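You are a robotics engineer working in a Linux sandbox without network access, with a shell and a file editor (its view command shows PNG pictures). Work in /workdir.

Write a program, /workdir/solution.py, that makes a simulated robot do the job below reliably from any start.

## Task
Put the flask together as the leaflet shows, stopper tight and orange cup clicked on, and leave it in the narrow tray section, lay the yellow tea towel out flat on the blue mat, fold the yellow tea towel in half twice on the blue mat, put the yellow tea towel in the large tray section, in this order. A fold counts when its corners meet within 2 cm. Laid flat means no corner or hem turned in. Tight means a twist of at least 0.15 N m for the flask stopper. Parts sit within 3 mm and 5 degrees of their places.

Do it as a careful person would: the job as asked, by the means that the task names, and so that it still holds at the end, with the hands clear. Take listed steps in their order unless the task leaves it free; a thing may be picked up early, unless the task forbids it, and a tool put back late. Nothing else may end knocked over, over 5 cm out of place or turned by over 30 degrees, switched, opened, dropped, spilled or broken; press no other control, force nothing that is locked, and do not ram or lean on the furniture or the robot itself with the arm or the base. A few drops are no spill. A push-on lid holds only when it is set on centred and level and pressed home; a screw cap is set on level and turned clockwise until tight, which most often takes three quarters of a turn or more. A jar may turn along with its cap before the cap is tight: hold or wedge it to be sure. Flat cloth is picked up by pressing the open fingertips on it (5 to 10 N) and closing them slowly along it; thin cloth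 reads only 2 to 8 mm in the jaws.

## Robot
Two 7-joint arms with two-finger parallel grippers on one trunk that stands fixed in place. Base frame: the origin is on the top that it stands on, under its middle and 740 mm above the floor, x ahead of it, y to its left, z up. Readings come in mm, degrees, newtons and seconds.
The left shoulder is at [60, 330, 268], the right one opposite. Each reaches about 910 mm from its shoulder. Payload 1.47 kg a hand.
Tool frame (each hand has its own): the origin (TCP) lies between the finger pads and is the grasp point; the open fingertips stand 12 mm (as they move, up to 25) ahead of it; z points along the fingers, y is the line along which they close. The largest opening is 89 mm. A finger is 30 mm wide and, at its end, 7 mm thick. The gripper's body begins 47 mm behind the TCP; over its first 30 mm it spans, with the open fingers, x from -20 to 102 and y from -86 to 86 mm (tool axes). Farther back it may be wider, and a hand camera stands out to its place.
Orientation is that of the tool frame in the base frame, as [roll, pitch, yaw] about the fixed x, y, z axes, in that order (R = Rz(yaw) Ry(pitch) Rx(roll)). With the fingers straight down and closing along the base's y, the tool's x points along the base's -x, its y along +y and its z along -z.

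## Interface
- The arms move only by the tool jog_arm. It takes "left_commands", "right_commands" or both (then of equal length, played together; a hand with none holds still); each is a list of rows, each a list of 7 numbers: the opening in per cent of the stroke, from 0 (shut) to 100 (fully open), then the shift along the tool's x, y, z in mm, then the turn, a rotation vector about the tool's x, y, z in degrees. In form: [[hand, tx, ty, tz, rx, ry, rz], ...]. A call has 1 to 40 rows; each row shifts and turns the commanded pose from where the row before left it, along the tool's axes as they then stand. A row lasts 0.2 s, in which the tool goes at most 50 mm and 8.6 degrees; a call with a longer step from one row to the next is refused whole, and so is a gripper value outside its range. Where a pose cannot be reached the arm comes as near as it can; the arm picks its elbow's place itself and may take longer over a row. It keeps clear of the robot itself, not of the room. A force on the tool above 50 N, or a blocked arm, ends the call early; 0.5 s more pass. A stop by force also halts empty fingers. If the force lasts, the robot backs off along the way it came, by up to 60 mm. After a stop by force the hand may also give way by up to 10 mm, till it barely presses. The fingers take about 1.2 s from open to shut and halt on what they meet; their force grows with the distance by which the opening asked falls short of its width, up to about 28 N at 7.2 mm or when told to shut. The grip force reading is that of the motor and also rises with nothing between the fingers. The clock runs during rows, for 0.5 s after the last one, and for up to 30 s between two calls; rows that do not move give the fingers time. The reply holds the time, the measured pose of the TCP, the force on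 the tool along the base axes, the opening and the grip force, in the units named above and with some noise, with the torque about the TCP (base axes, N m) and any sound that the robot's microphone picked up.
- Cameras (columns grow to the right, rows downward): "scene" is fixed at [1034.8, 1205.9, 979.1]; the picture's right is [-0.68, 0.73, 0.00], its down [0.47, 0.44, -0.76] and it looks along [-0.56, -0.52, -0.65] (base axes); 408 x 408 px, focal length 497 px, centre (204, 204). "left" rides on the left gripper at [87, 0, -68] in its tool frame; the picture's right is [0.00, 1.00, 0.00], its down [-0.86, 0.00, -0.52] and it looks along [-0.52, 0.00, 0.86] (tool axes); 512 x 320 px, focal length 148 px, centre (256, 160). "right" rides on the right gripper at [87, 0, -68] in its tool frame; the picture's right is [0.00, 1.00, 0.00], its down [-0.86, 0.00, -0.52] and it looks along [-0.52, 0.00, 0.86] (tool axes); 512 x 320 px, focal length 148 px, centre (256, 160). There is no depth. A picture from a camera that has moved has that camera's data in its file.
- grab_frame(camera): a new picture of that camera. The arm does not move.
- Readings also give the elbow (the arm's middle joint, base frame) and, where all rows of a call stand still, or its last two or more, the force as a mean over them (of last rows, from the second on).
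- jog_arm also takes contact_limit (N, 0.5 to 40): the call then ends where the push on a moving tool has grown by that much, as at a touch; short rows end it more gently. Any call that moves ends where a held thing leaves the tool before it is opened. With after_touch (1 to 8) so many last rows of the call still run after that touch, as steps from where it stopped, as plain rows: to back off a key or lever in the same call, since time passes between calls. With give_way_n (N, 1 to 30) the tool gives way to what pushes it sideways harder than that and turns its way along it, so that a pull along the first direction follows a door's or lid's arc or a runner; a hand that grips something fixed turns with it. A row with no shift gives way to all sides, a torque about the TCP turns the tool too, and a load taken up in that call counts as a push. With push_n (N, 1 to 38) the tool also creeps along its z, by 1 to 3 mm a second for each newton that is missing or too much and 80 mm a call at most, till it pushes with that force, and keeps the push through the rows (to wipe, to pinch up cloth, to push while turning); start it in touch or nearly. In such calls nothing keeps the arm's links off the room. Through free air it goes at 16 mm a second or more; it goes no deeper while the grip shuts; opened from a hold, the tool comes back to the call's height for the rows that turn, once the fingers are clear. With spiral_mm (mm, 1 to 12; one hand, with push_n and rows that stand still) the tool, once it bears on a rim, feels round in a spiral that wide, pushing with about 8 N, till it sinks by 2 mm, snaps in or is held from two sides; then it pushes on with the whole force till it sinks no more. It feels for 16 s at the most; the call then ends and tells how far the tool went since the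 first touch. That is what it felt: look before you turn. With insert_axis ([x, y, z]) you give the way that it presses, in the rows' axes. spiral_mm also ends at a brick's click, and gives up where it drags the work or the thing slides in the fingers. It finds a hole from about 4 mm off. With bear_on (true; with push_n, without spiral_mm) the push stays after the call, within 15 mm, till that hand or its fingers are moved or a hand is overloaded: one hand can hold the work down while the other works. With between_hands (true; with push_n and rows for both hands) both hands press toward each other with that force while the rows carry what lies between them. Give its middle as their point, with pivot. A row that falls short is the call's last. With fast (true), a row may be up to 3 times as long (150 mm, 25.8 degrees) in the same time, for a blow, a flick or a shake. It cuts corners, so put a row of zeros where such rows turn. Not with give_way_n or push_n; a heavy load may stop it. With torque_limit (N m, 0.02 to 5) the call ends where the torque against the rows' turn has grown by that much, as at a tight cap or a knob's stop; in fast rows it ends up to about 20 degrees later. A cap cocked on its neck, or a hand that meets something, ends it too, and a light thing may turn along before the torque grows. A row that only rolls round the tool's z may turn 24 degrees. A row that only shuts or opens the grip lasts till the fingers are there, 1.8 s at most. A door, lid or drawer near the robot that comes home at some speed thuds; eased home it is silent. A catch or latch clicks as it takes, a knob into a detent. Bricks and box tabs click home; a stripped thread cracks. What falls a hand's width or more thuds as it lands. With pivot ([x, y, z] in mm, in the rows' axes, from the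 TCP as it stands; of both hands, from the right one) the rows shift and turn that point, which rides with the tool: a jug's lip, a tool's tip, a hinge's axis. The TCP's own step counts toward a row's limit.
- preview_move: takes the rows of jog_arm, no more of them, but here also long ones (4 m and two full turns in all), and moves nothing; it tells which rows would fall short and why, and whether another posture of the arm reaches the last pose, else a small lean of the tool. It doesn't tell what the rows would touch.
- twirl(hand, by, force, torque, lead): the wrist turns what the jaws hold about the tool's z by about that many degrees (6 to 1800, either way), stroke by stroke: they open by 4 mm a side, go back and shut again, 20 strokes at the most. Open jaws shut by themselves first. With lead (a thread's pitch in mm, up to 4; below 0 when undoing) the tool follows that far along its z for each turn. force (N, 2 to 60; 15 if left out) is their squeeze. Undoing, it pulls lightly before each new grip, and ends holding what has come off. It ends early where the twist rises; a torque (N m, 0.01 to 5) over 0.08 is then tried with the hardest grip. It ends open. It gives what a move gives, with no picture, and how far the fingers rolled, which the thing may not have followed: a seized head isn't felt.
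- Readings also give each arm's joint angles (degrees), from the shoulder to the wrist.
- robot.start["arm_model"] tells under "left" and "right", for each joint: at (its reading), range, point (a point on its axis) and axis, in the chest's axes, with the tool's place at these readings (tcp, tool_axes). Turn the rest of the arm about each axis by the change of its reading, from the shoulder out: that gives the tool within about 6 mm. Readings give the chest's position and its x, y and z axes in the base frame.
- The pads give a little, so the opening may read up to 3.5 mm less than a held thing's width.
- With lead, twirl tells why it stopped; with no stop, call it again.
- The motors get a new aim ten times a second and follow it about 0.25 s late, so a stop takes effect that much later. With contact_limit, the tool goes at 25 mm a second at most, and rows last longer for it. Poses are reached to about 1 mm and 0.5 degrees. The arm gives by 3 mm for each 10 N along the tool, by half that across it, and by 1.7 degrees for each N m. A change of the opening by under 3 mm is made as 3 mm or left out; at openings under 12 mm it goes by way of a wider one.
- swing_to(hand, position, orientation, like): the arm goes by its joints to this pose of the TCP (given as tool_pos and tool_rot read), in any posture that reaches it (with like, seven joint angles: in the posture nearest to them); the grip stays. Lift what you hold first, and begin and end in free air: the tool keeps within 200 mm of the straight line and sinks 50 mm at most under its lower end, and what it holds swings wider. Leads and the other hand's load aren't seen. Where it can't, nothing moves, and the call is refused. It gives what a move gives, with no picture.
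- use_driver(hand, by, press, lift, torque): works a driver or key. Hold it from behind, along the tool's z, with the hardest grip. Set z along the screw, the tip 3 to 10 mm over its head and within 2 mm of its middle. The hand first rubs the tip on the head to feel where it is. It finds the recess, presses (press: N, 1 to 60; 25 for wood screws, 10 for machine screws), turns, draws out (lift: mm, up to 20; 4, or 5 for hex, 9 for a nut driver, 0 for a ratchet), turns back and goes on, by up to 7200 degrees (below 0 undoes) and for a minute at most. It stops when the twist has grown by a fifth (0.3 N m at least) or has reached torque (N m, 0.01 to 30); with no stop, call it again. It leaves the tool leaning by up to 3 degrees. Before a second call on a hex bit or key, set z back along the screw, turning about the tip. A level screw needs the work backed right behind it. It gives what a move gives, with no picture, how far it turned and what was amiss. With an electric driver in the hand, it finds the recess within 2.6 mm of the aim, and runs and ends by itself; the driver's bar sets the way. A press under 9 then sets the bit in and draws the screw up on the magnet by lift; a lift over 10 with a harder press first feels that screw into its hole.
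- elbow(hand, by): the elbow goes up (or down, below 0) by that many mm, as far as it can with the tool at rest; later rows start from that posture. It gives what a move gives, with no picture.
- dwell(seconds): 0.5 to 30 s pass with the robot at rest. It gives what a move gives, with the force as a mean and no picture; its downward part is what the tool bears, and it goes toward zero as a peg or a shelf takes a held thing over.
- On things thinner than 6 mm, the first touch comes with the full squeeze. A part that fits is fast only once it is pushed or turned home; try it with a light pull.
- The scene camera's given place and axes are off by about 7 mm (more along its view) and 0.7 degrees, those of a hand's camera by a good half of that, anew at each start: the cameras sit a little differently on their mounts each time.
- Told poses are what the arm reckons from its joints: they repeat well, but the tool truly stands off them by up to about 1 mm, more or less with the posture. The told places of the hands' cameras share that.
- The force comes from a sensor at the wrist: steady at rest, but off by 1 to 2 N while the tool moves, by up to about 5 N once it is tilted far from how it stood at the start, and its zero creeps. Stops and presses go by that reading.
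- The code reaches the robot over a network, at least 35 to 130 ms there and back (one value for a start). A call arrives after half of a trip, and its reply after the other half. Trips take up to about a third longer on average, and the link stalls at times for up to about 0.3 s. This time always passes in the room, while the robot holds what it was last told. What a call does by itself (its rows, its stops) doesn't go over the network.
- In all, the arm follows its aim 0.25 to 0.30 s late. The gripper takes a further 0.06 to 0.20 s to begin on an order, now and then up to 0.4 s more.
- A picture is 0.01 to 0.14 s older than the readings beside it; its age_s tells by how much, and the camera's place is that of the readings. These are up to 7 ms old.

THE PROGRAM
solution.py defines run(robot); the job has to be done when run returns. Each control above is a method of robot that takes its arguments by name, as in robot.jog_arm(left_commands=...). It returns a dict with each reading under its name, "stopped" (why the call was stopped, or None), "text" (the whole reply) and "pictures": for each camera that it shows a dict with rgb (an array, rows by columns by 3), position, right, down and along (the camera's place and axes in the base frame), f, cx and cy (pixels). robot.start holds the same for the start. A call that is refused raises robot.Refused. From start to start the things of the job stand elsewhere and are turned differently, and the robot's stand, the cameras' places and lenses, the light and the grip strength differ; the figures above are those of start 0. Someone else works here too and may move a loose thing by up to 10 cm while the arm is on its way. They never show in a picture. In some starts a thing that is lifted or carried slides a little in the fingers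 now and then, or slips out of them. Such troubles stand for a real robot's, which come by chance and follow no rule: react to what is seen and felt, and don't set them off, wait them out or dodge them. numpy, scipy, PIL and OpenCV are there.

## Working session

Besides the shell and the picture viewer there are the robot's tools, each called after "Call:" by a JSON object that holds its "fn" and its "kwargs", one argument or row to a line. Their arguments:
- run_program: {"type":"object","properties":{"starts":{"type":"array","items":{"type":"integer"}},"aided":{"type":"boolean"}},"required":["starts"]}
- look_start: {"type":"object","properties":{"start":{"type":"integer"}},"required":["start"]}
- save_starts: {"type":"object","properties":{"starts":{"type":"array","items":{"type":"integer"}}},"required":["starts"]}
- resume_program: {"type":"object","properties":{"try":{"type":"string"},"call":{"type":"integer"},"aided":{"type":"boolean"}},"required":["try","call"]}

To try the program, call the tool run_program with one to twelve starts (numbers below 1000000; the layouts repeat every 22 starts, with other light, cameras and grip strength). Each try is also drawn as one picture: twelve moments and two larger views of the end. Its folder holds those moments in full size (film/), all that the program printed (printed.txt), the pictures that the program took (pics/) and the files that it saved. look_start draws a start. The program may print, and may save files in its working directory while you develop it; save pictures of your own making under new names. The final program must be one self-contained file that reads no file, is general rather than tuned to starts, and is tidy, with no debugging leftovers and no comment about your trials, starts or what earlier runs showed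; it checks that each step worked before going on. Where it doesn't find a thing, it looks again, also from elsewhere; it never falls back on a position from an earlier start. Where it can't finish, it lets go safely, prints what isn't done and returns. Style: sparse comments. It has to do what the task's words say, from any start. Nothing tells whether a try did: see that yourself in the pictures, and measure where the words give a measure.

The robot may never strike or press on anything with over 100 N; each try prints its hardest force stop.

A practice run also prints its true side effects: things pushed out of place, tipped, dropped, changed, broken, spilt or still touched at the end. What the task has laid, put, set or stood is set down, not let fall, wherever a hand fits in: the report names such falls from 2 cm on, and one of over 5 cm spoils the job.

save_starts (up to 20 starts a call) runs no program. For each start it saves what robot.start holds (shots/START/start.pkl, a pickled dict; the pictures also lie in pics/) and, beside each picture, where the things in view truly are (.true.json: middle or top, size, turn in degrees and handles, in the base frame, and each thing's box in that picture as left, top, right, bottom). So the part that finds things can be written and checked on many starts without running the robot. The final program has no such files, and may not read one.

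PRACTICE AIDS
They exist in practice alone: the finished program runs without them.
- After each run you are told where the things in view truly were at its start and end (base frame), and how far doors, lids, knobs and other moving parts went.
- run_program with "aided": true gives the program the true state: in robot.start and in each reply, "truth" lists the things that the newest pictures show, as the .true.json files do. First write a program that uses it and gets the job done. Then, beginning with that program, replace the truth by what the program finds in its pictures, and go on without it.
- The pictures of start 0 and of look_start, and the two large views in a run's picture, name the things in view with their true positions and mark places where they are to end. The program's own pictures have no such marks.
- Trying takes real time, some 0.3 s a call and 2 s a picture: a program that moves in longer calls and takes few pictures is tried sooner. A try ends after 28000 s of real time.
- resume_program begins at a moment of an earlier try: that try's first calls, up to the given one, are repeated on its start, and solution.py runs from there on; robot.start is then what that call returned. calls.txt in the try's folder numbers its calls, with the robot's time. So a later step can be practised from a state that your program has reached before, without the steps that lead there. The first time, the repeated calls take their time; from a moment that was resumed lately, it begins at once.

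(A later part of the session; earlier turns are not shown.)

View /workdir/viz/m.png

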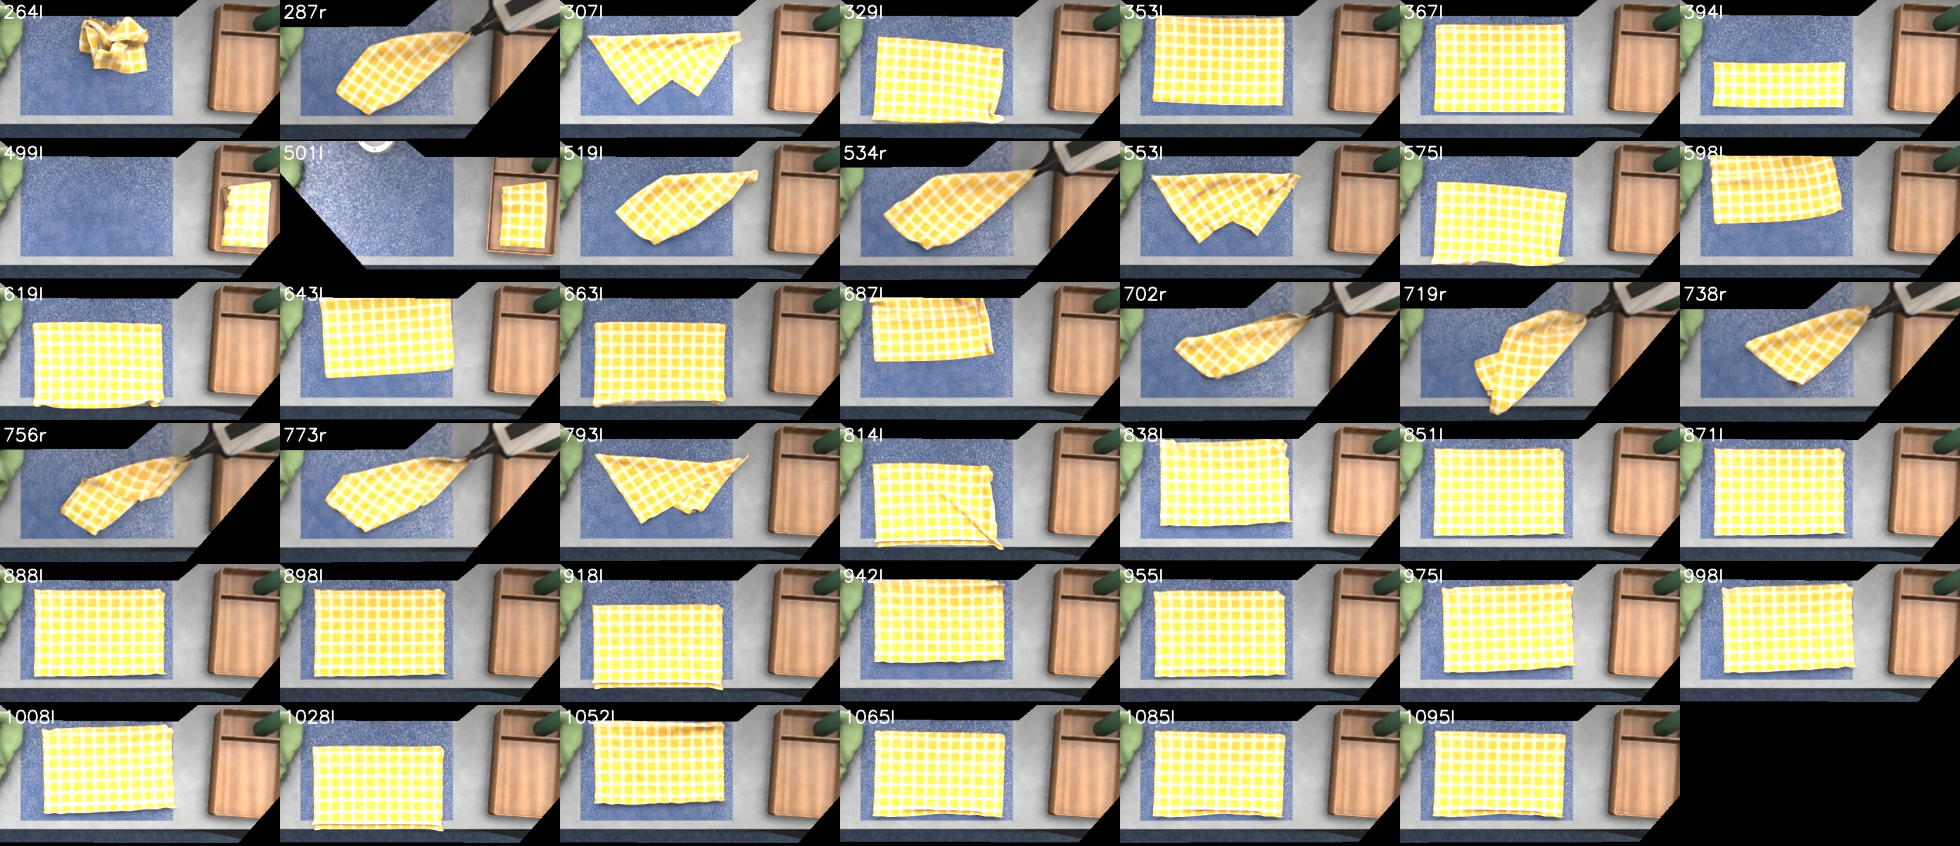

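```bash
cd /workdir && grep -n "PATIENCE" src/*.py solution.py && ls && wc -l solution.py
```

```text
src/h_towel.py:9:PATIENCE = 2000     # seconds after which nothing new is begun
src/h_towel.py:315:            if self.arms.state['t'] > PATIENCE:
src/x1.py:3:PATIENCE = 1e9
solution.py:1144:PATIENCE = 2000     # seconds after which nothing new is begun
solution.py:1437:            if self.arms.state['t'] > PATIENCE:
crops.py
ctx.py
dev.py
ev.py
ev2.py
fin.py
g.sh
last.sh
mk.sh
mock.py
mont.py
old
oldsol.py
pics
runs
shots
show.py
solution.py
sp.sh
src
st.py
start0
t_bal.py
t_bal2.py
t_cal.py
t_cam.py
t_clear.py
t_cmp.py
t_col.py
t_ex.py
t_f2.py
t_flat.py
t_ft2.py
t_g.py
t_gap.py
t_held.py
t_k.py
t_k2.py
t_k3.py
t_k4.py
t_lay.py
t_leaf.py
t_lim.py
t_m.py
t_m126.py
t_m2.py
t_m3.py
t_m4.py
t_mask.py
t_mat.py
t_mat2.py
t_off.py
t_ov.py
t_parts.py
t_pat.py
t_pk.py
t_ring.py
t_set.py
t_sh.py
t_sheet.py
t_sheet2.py
t_st.py
t_st2.py
t_str.py
t_top.py
t_tr.py
t_tr2.py
t_tray.py
t_tray2.py
t_tray3.py
t_v56.py
t_ver.py
un.py
viz
1634 solution.py
```

```bash
cd /workdir && sed -n 1135,1634p solution.py
```

```text
        self.stow()


# ---------------------------------------------------------------- the towel

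SIDE = {LEFT: 1, RIGHT: -1}
TWISTS = range(-90, 91, 15)
STRIP = TOWEL / (2, 1)
ROUNDS = 10
PATIENCE = 2000     # seconds after which nothing new is begun


class Grasp(NamedTuple):
    pose: tuple
    opening: float
    shut: tuple = None      # the pose that the hand goes to while it shuts


class TowelWork:
    """Spreads, folds and stows the towel."""

    def __init__(self, bench):
        self.bench, self.arms, self.mat = bench, bench.arms, bench.mat
        self.middle = self.mat.centre[1] + 8
        self.far = self.mat.corner((1, 0))[0]
        self.on_mat = self.mat.outside(TABLE.xy) < -15
        self.slack = 7.0        # how far a flat towel may measure off
        self.tried = None       # the hem that was last lifted without opening the towel

    def see(self, pos, z=3, hand=LEFT):
        """The towel's silhouette from a place, or failing that from others."""
        for shift in (0, 0, 0), (0, 200, 60), (0, -200, 120):
            try:
                self.arms.travel(hand, np.add(pos, shift, dtype=float), down(0), over=130)
                return Heap(self.bench.look(hand), self.mat, z)
            except Trouble:
                continue
        raise Trouble('the towel is not in sight')

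    def overview(self):
        return self.see((345, self.middle, 330))

    def measure(self, box, corners, z):
        """The flat or folded towel, seen from above corners of its box."""
        views = []
        for signs in corners:
            x, y = box.corner(signs) - (80, 20 * signs[1])
            self.arms.travel(LEFT, np.array([max(x, 150), y, 210]), down(0), over=130)
            views.append(self.bench.look(LEFT))
        return Sheet(views, box, z)

    def holds(self, *hands):
        return all(0.5 < self.arms.width(h) < 28 for h in hands)

    def pinch(self, grasps, force=7, rows=3):
        """Press the open fingertips on the cloth and shut them along it."""
        arms = self.arms
        for hand, grasp in grasps.items():
            arms.grip[hand] = arms.percent(grasp.opening)
        arms.move({h: [(g.pose[0] + UP * 20, g.pose[1])] for h, g in grasps.items()}, hold=3)
        arms.move({h: [(g.pose[0] - UP * (fingers(0) - fingers(g.opening)), None)] for h, g in grasps.items()},
                  step=5, contact_limit=4)
        arms.jog({h: arms.still(h, 5) for h in grasps}, push_n=force)
        shutting = {}
        for hand, grasp in grasps.items():
            (p0, r0), (p1, r1) = grasp.pose, grasp.shut or grasp.pose
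            row = np.r_[r0.T @ (p1 - p0) * (1, 1, 0), rotvec(r0.T @ r1)] / rows
            shutting[hand] = [[g, *row] for g in np.linspace(arms.grip[hand], 7, rows + 1)[1:]] + [[0] * 7]
            arms.grip[hand] = 0.0
        arms.jog(shutting, push_n=force)
        arms.shift(grasps, UP * 25, step=15, hold=2)
        for hand in grasps:
            if not 1.4 < arms.width(hand) < 28:     # a mere fringe would not last
                arms.set_grip({hand: 44})

    def take(self, spots):
        """Pinch up the top layer; spots gives each hand a (point, way to go deeper in, yaw)."""
        for extra in (0, 8, 16):
            try:
                grasps = {h: Grasp(self.arms.reach(h, at(xy + extra * inward, 6), yaw, TWISTS, over=130), 44 + extra)
                          for h, (xy, inward, yaw) in spots.items() if not (extra and self.holds(h))}
                for hand, grasp in grasps.items():
                    self.arms.travel(hand, grasp.pose[0] + UP * 70, grasp.pose[1], over=130)
            except Trouble:
                break
            self.pinch(grasps)
            if self.holds(*spots):
                return True
        self.put_down()
        return False

    def take_corners(self, shape, corners):
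        """Take two corners, with the fingers closing across the line between them."""
        line = heading(corners[LEFT] - corners[RIGHT])
        inward = {h: shape.inward(xy) for h, xy in corners.items()}
        return self.take({h: (xy + 28 * inward[h], inward[h], line) for h, xy in corners.items()})

    def take_tip(self, hand, shape, tip, depth=28):
        """Take one corner, so that it will point away from the other hand."""
        inward = shape.inward(tip)
        spot = tip + depth * inward
        if spot[0] > self.far + 25:
            on_table = shape.cells[shape.cells[:, 0] < self.far]
            spot = min(on_table, key=lambda xy: dist(xy, spot), default=shape.centre)
        return self.take({hand: (spot, inward, heading(-SIDE[hand] * inward))})

    def release(self, hands, away=(0, 0), opening=40):
        self.arms.set_grip(dict.fromkeys(hands, opening))
        self.arms.shift(hands, at(away, 12), UP * 85, step=30)
        if RIGHT in hands:
            self.bench.park()

    def put_down(self):
        """Lower the shut hands, let go and take the right hand out of the way."""
        arms = self.arms
        shut = [h for h in BOTH if arms.grip[h] == 0]
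        if shut:
            arms.move({h: [(at(np.minimum(arms.pos(h)[:2], (self.far, np.inf)), 60), None)] for h in shut}, 10,
                      contact_limit=6)
            self.release(shut)
        self.bench.park()

    def lead(self, marks, span, middle=None, step=30, **options):
        """Lead both hands, a span apart across the table, through marks of (x, height)."""
        middle = self.middle if middle is None else middle
        self.arms.move({h: [self.arms.reach(h, (x, middle + side * span / 2, z), 90) for x, z in marks]
                        for h, side in SIDE.items()}, step, **options)
        for hand in BOTH:
            self.arms.tidy(hand)

    def span(self):
        return dist(self.arms.tips(LEFT)[:2], self.arms.tips(RIGHT)[:2])

    def stretch(self, x, most, middle=None):
        """Lift both held corners and draw them apart until the cloth is taut; gives the span."""
        arms = self.arms
        span = min(self.span(), most) - 15
        arms.shift(BOTH, UP * 70)
        self.lead([(x, 300)], span, middle, hold=1)
        arms.move({h: [(arms.aim[h][0] + (0, side * (most - span) / 2, 0), None)] for h, side in SIDE.items()},
                  step=3.5, contact_limit=2)
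        return self.span() - 4

    def shake(self, hands, stroke=70):
        """Swing the hanging towel so that clinging flaps fall open."""
        arms = self.arms
        rows = {h: [[0, 0, s * stroke * np.sign(arms.rot(h)[0, 1]), 0, 0, 0, 0]
                    for s in (0.5, 0, -1, 0, 1, 0, -1, 0, 1, 0, -0.5, 0, 0, 0, 0)] for h in hands}
        arms.jog(rows, {h: arms.aim[h] for h in hands}, fast=True)

    def lay(self, way, shake=False):
        """Hang the towel from its held hem and lay it down, going away from the robot (1) or toward it (-1)."""
        arms = self.arms
        span = self.stretch(self.far - 67 - 90 * (way > 0), 415)
        if shake:
            self.shake(BOTH)
        if way > 0:
            marks = [(-320, 300), (-316, 245), (-200, 170), (-70, 70), (-20, 25), (2, 14)]
        else:
            marks = [(73, 300), (73, 200), (-17, 130), (-167, 50), (-247, 30), (-300, 30)]
        self.lead([(self.far + marks[0][0], marks[0][1])], span, hold=3)
        self.lead([(self.far + x, z) for x, z in marks[1:]], span, step=25)
        if way < 0:
            arms.set_grip(dict.fromkeys(BOTH, 40))
            for x, y in (-278, -6), (-345, 22):
                poses = {h: arms.reach(h, (self.far + x, self.middle + side * (span / 2 + y), 8), 90)
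                         for h, side in SIDE.items()}
                arms.move({h: [(p + UP * 15 * abs(r[2, 0]), r)] for h, (p, r) in poses.items()}, 10)
        self.release(BOTH, (10 * way, 0))

    def string_out(self):
        """Hang the towel from the left hand and draw it out across the mat."""
        arms = self.arms
        start, end = np.array([self.far, self.middle - 280]), np.array([self.far - 260, self.middle + 280])
        yaw = heading(end - start)
        arms.shift([LEFT], UP * 80)
        x, y, z = arms.tips(LEFT)
        if x > self.far - 40 and z < 150:       # lifted here, it could slip off the table
            arms.swing(LEFT, *arms.reach(LEFT, (self.far - 160, np.clip(y, 250, 420), z), yaw))
        arms.swing(LEFT, *arms.reach(LEFT, (self.far - 140, np.clip(y, 250, 420), 555), yaw))
        self.shake([LEFT])
        if not self.holds(LEFT):
            return False
        arms.move({LEFT: [arms.reach(LEFT, at(start, 545), yaw)]}, 25, hold=5)
        marks = [(0.08, 490), (0.3, 375), (0.65, 130), (0.8, 60), (1, 24)]
        arms.move({LEFT: [arms.reach(LEFT, at(start + (end - start) * s, z), yaw) for s, z in marks]}, 35)
        return self.holds(LEFT)

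    def take_diagonal(self, shape):
        """The end that trails behind a dragged cloth is a corner, and opposite a dragged corner."""
        spot = shape.farthest(shape.centre)
        for attempt in range(6):
            if not (self.take_tip(LEFT, shape, spot) and self.string_out()):
                self.put_down()
                shape = self.overview()
                spot = shape.farthest(spot)
                continue
            head = self.arms.tips(LEFT)[:2]
            shape = self.see((360, self.middle - 150, 300), hand=RIGHT)
            tail = shape.farthest(head)
            if dist(head, tail) > 455 and tail[0] < self.far + 25 and tail[1] < 285:
                return self.take_tip(RIGHT, shape, tail) and self.holds(LEFT)
            self.bench.park()
            self.release([LEFT])
            flaps = [c for c in shape.corners() if min(dist(c, head), dist(c, tail)) > 150]
            spot = tail
            if attempt % 3 == 2:    # layers that are always caught together never come apart
                spot = flaps[0] if flaps else shape.inner_spot(unit(tail - head), self.on_mat)
        return False

    def take_long_hem(self):
        """Lay down the held diagonal, so that the other corners trail, and take both ends of a long hem."""
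        span = self.stretch(self.far, 505, self.middle + 20)
        marks = [(13, 250), (-47, 210), (-187, 65), (-242, 16)]
        self.lead([(self.far + x, z) for x, z in marks], span, self.middle + 20)
        self.release(BOTH)
        shape = self.overview()
        left, right = shape.extreme((-0.5, 1)), shape.extreme((-0.5, -1))
        flaps = [c for c in shape.corners() if self.far - 140 < c[0] < self.far + 35]
        hems = [(LEFT, left, c) for c in flaps] + [(RIGHT, c, right) for c in flaps]
        hems = [(end, a, b) for end, a, b in hems if 360 < dist(a, b) < 465 and b[1] < 290]
        # the two halves overlap, and only the upper one's hem comes free when it is lifted
        on_top = [shape.runs_along((left + right) / 2 + (70, 0), heading(a - b)) - 0.35 * (end == self.tried)
                  for end, a, b in hems]
        if max(on_top, default=-1) < -0.1:
            self.tried = None
            return False
        self.tried, *ends = hems[np.argmax(on_top)]
        return self.take_corners(shape, dict(zip(BOTH, ends)))

    def unfold(self, shape):
        """Lift the towel by its top layer alone, from the mat or out of the tray, and string it out."""
        tray, toward = self.bench.tray, (1, 1)
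        if tray.outside(shape.outline).min() < 15:
            shape, toward = self.see(at(tray.world((LARGE_AT, -80)), 300), 15), (1, -1)
        free = (tray.outside(TABLE.xy) > 35) | (large_section(tray).outside(TABLE.xy) < -35)
        free &= ~TABLE.within(tray.world((NARROW_AT, 0)), 140) & (TABLE.xy[..., 0] < self.far)
        spot = shape.inner_spot(toward, free)
        if self.take({LEFT: (spot, np.zeros(2), 0)}):
            self.arms.rise(LEFT, 220)
            self.string_out()
            self.release([LEFT])

    def iron(self, start, end, z):
        """Pass the shut fingertips just over the cloth, which runs out its waves and curls."""
        arms = self.arms
        yaw = wrap(heading(end - start), 180) + 90
        poses = [arms.reach(LEFT, at(xy, z), yaw - 180 * (yaw > 90 + arms.outward(LEFT, end))) for xy in (start, end)]
        (first, rot), (last, end_rot) = [(pos + UP * 15 * abs(rot[2, 0]), rot) for pos, rot in poses]
        arms.travel(LEFT, first + UP * 45, rot, over=105)
        arms.set_grip({LEFT: 0})
        arms.move({LEFT: [(first, rot), (last, end_rot), (last + UP * 50, end_rot)]}, 14)
        arms.set_grip({LEFT: 44})

    def drag(self, shifts, depth):
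        """Press the open fingertips down on the cloth and slide it along."""
        arms = self.arms
        count = int(max(np.linalg.norm(shift) for shift in shifts.values()) / 6) + 3
        rows = {h: [[arms.grip[h], *(arms.rot(h).T @ at(shift, 0) / count), 0, 0, 0]] * count + arms.still(h, 2)
                for h, shift in shifts.items()}
        arms.move({h: [(arms.aim[h][0] - UP * depth, None)] for h in shifts}, step=5, contact_limit=4)
        arms.jog({h: arms.still(h, 4) for h in shifts}, push_n=6)
        arms.jog(rows, push_n=6)
        arms.shift(shifts, UP * 90, step=30)

    def tug(self, box):
        """Drag the towel into place by its far hem, which rolls out a near hem that is tucked under."""
        sideways, shifts = np.clip(self.middle - box.corner((1, 0))[1], -60, 60), {}
        for hand, side in SIDE.items():
            pos, rot = self.arms.reach(hand, at(box.world((box.size / 2 - (48, 45)) * (1, side)), 6), 90)
            self.arms.travel(hand, pos + UP * 40, rot, over=130)
            shifts[hand] = np.clip(self.far - 4 - box.corner((1, side))[0], 10, 120), sideways + 4 * side
        self.drag(shifts, 48)
        self.bench.park()

    def smooth(self, box):
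        """Draw out tucked hems and press out curled corners; gives the towel if it then lies flat on the mat."""
        self.tug(box)
        for attempt in range(3):
            sheet = self.measure(self.overview().box, [(1, 1), (-1, 1), (-1, -1), (1, -1)], 3)
            astray = self.mat.outside(sheet.outline).max() > 8
            if sheet.is_flat(self.slack) and not astray:
                return sheet
            curled = [c for c in CORNERS if sheet.gap(c) > 5]
            if attempt == 2 or not (curled or astray):
                break
            for c in curled:
                if attempt:
                    self.iron(sheet.square_corner(c) - 48 * np.array(c), sheet.square_corner(c) + 13 * np.array(c), 7.5)
                else:
                    corner, yaw = sheet.square_corner(c), wrap(heading(c), 180) + 90
                    self.press_out(corner, unit(c), yaw - 180 * (yaw > 90 + self.arms.outward(LEFT, corner)), 1)
                    self.arms.set_grip({LEFT: 44})
            if astray:
                self.tug(sheet.box)
        self.slack = min(self.slack + 2, 14)
        return None

    def spread(self):
        """Lay the towel out flat; the hem that trails comes out smooth, so the two long hems take turns."""
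        way, in_a_row = 1, 0
        for count in range(40):
            if self.arms.state['t'] > PATIENCE:
                break
            self.put_down()
            shape = self.overview()
            if way < 0 and shape.looks_like(TOWEL):
                flat = self.smooth(shape.box)
                if flat:
                    return flat
                shape = self.overview()
            nearly = shape.area > 0.7 * TOWEL.prod() and abs(shape.box.yaw) < 25
            folded = count == 0 and shape.area > 0.88 * shape.box.size.prod() and not nearly
            if folded or self.bench.tray.outside(shape.outline).min() < 15:
                self.unfold(shape)
                continue
            if nearly and shape.box.size[1] > (370 if in_a_row < 2 else 430) and in_a_row < 6:
                way, in_a_row, self.tried = -way, in_a_row + 1, None
                held = self.take_corners(shape, {h: shape.corner((way, side)) for h, side in SIDE.items()})
            else:
                way, in_a_row = 1, 0
                held = self.take_diagonal(shape) and self.take_long_hem()
            if held:
                self.lay(way, shake=in_a_row == 0)
        raise Trouble('the towel could not be laid out flat')

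    def fold_lengthwise(self, flat):
        """Lift the towel by its middle line, let the halves hang together, and draw it back over the table's edge."""
        hems = {h: (flat.square_corner((1, side)), flat.square_corner((-1, side))) for h, side in SIDE.items()}
        ends = {h: far + unit(near - far) * STRIP[0] for h, (far, near) in hems.items()}
        along, centre = unit(ends[LEFT] - ends[RIGHT]), (ends[LEFT] + ends[RIGHT]) / 2
        if not self.take({h: (ends[h] - 18 * side * along, -side * along, heading(along)) for h, side in SIDE.items()}):
            return None
        span = self.span()
        self.lead([(centre[0], 160)], span, centre[1], step=25, hold=2)
        if not self.holds(*BOTH):
            return None
        self.lead([(self.far + 73, 160)], span + 4, step=25, hold=10)
        self.lead([(self.far + x, z) for x, z in [(73, 90), (-17, 55), (-119, 20), (-162, 8)]], span + 4, step=20)
        self.release(BOTH, (-15, 0), opening=30)
        shape = self.overview()
        if not shape.looks_like(STRIP):
            return None
        strip = self.measure(shape.box, [(1, 1), (1, -1)], 5)
        return strip if strip.is_strip() else None

    def lift_edge(self, edge, outward, bites, lean, widths, check=None):
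        """One finger stands a bite in from the edge while the other sweeps the layers up; gives the bite, or None.

        A hold of the wrong width, or one that fails the check, is laid back and taken anew.
        """
        beyond = min(14, -self.mat.outside(edge) - 11)      # a pressed finger would jam on the mat's rim
        if beyond < 4:
            return None
        arms, rot = self.arms, down(heading(outward) + 90, -lean, heading(outward))
        for attempt, bite in enumerate(bites, 1):
            start, shut = [tips_at(at(edge + outward * (opening / 2 - bite), 8), rot) for opening in (bite + beyond, 6)]
            arms.travel(LEFT, start[0] + UP * 50, rot, over=110)
            self.pinch({LEFT: Grasp(start, bite + beyond, shut)}, 8, rows=6)
            last = attempt == len(bites)
            if last or widths[0] < arms.width(LEFT) < widths[1]:
                held = self.draw(edge, -outward, [(bite + 45, 95)])
                if held and (last or check is None or check(edge - 12 * outward)):
                    return bite
                arms.go(LEFT, shut[0] + UP * 20, rot, step=20)
            arms.grip[LEFT] = arms.percent(bite + beyond)
            arms.go(LEFT, start[0] - UP * 3, rot, step=7, hold=2)
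            arms.shift([LEFT], UP * 50, step=20)
        return None

    def is_bare(self, xy):
        """Whether no layer is left lying at a place on the mat."""
        return np.sum(towel_mask(self.bench.look(LEFT), self.mat) & TABLE.within(xy, 26)) < 20

    def draw(self, origin, way, marks, step=25, twist=0):
        """Lead the left hand, closing along a line, through marks of (distance along it, height)."""
        rot = down(heading(way) - 90 + twist)
        self.arms.move({LEFT: [tips_at(at(origin + way * along, z), rot) for along, z in marks]}, step, hold=1)
        return self.holds(LEFT)

    def press_out(self, end, along, yaw, floor):
        """One finger pins the layers down while the other sweeps their waves out to a point."""
        arms, openings = self.arms, np.linspace(0, 76, 7)
        pin = at(end - 74 * along, floor + 6)
        pos, rot = tips_at(pin, turn(1.5 * np.cross(at(along, 0), UP)) @ arms.reach(LEFT, pin, yaw)[1])
        arms.travel(LEFT, pos + UP * 50, rot, over=110)
        arms.set_grip({LEFT: 0})
        arms.go(LEFT, pos + UP * 15)
        arms.feel(LEFT, pos[2] - 8, 4)
        arms.push(LEFT, 7)
        rows = [[arms.percent(b), *(rot.T @ at(along * (b - a) / 2, fingers(b) - fingers(a))), 0, 0, 0]
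                for a, b in zip(openings, openings[1:])]
        arms.grip[LEFT] = rows[-1][0]
        arms.jog({LEFT: rows + arms.still(LEFT, 2)}, push_n=7)
        arms.shift([LEFT], UP * 50, step=20)

    def examine(self, corner, along, across, floor):
        """Look down on the folded towel's open corner."""
        self.arms.travel(LEFT, at(corner - 70 * along - 107 * across, 170), down(heading(across)), over=170)
        view = self.bench.look(LEFT)
        return Sheet([view], Heap(view, self.mat, floor + 7).box, floor + 7)

    def settle(self, corner, along, across, floor):
        """Smooth the folded towel's open end; gives the towel once its corners lie together."""
        for attempt, strokes in enumerate([[(0, 20)], [(30, 112), (0, 112)], [(0, 20)]]):
            for back, inset in strokes:
                self.press_out(corner - back * along - inset * across, along, heading(across), floor)
            packet = self.examine(corner, along, across, floor)
            give = 1.75 * attempt * (floor == TRAY_FLOOR)       # an end that rides up the tray's wall looks larger
            if packet.is_packet(corner, self.slack, give):
                return packet
            if np.abs(np.sort(packet.box.size) - TOWEL / 2).max() > 45:
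                break
        return None

    def fold_across(self, strip):
        """Lay the strip's right end on its left end, open corner on open corner."""
        (across, along), inset = strip.box.axes, 38
        goal, near, far = (strip.square_corner(signs) for signs in [(1, 1), (-1, -1), (1, -1)])
        bite = self.lift_edge(far + unit(near - far) * inset, -along, (46, 58, 64), 5, (2.6, 8.35), self.is_bare)
        if not bite:
            return None
        line = goal - across * (inset - 2)
        if not self.draw(line, along, [(-230, 170), (-130, 110), (-24 - bite, 55)]):
            return None
        self.draw(line, along, [(9 - bite, 16)], 20)
        self.arms.set_grip({LEFT: 36})
        self.draw(line, along, [(24 - bite, 20), (22, 20), (32, 50), (10, 100)], 12)
        return self.settle(goal, along, across, 1)

    def stow(self, packet):
        """Hang the folded towel from its open end, which keeps the corners together, and lay it in the tray."""
        self.bench.check_tray()
        (across, along), bite, inset = packet.box.axes, 68, 58
        packet = self.examine(packet.box.corner((1, 1)), along, across, 1)
        across, along = packet.box.axes
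        edge = packet.box.corner((1, 1)) - inset * across
        if not (self.lift_edge(edge, along, [bite] * 3, 6, (4.6, 9.3))
                and self.draw(edge, -along, [(150, 170), (150, 235)], twist=-14)):
            return False
        self.lay_over_rim(self.bench.tray.world((175, inset - 76)), 212 - bite)
        return self.draw_in()

    def lay_over_rim(self, rim, hanging):
        """Lay the hanging towel in the tray and open the leaning hand, so that the held end falls over the rim."""
        arms, along, yaw = self.arms, self.bench.tray.axes[0], self.bench.tray.yaw

        def pose(distance, z, lean=0, opening=0):
            rot = down(yaw + 90, lean, yaw)
            return at(rim + along * distance, TRAY_FLOOR + z) + rot @ (0, opening / 2, -fingers(opening)), rot

        arms.move({LEFT: [pose(-136, 229)]}, 30, hold=1)
        arms.move({LEFT: [pose(-144, hanging + 30)]}, 15, hold=1)
        marks = [(-148, hanging + 6), (-116, hanging - 18), (-54, 76, 12.5), (-19, 48, 25), (0, 38, 25)]
        arms.move({LEFT: [pose(*mark) for mark in marks]}, 16, hold=1)
        arms.grip[LEFT] = arms.percent(50)
        arms.move({LEFT: [pose(0, 38, 25, 50)]}, 5, hold=2)
        arms.move({LEFT: [pose(30, z, 25, 50) for z in (38, 90)]}, 10)

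    def draw_in(self):
        """Drag the towel back over the rim by its fold, which combs its layers out straight."""
        arms, tray = self.arms, self.bench.tray
        corner, along, across = tray.world((145, -76)), tray.axes[0], -tray.axes[1]
        packet = self.see(at(tray.world((90, 0)), 200), 13)
        for _ in range(2):
            fold, side = np.percentile(tray.local(packet.outline)[:, 0], 10), tray.local(packet.centre)[1]
            if not (-95 < fold < 70 and abs(side) < 45):
                return False
            arms.travel(LEFT, at(tray.world((max(fold + 45, -25), side)), 65), down(tray.yaw), over=110)
            arms.set_grip({LEFT: 70})
            self.drag({LEFT: (-72 - fold, -side) @ tray.axes}, 45)
            packet = self.settle(corner, along, across, TRAY_FLOOR)
            if packet is None or large_section(tray).outside(packet.outline).max() < 4:
                return packet is not None
        return False

    def run(self):
        for _ in range(ROUNDS):
            why = 'its corners do not stay together'
            try:
                strip = self.fold_lengthwise(self.spread())
                packet = strip and self.fold_across(strip)
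                if packet and self.stow(packet):
                    return
            except (Trouble, self.arms.robot.Refused) as trouble:
                why = str(trouble)
        raise Trouble(why)


def run(robot):
    bench = Bench(robot)
    undone = 'the flask is not together and in the tray, and the towel is not laid out, folded and stowed'
    try:
        FlaskWork(bench, bench.survey()).run()
        undone = 'the towel is not folded and in the tray'
        TowelWork(bench).run()
    except (Trouble, robot.Refused) as why:
        print(f'Not finished: {undone} ({why}).')
        with suppress(robot.Refused):
            bench.let_go()
```

```bash
cd /workdir && sed -i 's/^PATIENCE = 2000 /PATIENCE = 1500 /' src/h_towel.py && python3 fin.py && grep -n "^PATIENCE" solution.py && python3 -m py_compile solution.py && cp solution.py old/final_v3.py && diff old/final_v2.py solution.py
```

```text
1635 lines
1144:PATIENCE = 1500     # seconds after which nothing new is begun
577c577
<     return score * np.clip(tint / 0.5, 0.2, 1)
---
>     return score * np.clip(tint / 0.5, 0.2 if part.tinted is is_grey else 0.5, 1)      # glare can wash a colour out
631,635c631,643
<     def misfit(pose):
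<         return Box(pose[:2], TRAY_SIZE - 3, pose[2]).outside(outline)
< 
<     fit = optimize.least_squares(misfit, np.r_[tray.centre, tray.yaw], loss='cauchy')
<     if np.percentile(np.abs(fit.fun), 80) > 9:
---
>     def fitted(points, centre):
>         fit = optimize.least_squares(lambda pose: Box(pose[:2], TRAY_SIZE - 3, pose[2]).outside(points),
>                                      np.r_[centre, tray.yaw], loss='cauchy')
>         return np.percentile(np.abs(fit.fun), 80), fit.x
> 
>     misfit, pose = fitted(outline, tray.centre)
>     if misfit > 6:      # wood behind the tray can run together with its far side
>         away = tray.axes[1] * np.sign(tray.axes[1] @ (tray.centre - views[0].told_origin[:2]))
>         depth = (outline - tray.centre) @ away
>         near_part = outline[depth < depth.min() + 170]
>         misfit, pose = min((misfit, pose), fitted(near_part, tray.centre + away * (depth.min() + TRAY_SIZE[1] / 2)),
>                            key=lambda fit: fit[0])
>     if misfit > 9:
637c645
<     trays = [Box(fit.x[:2], TRAY_SIZE, fit.x[2] + flip) for flip in (0, 180)]
---
>     trays = [Box(pose[:2], TRAY_SIZE, pose[2] + flip) for flip in (0, 180)]
1136c1144
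< PATIENCE = 2000     # seconds after which nothing new is begun
---
> PATIENCE = 1500     # seconds after which nothing new is begun
```

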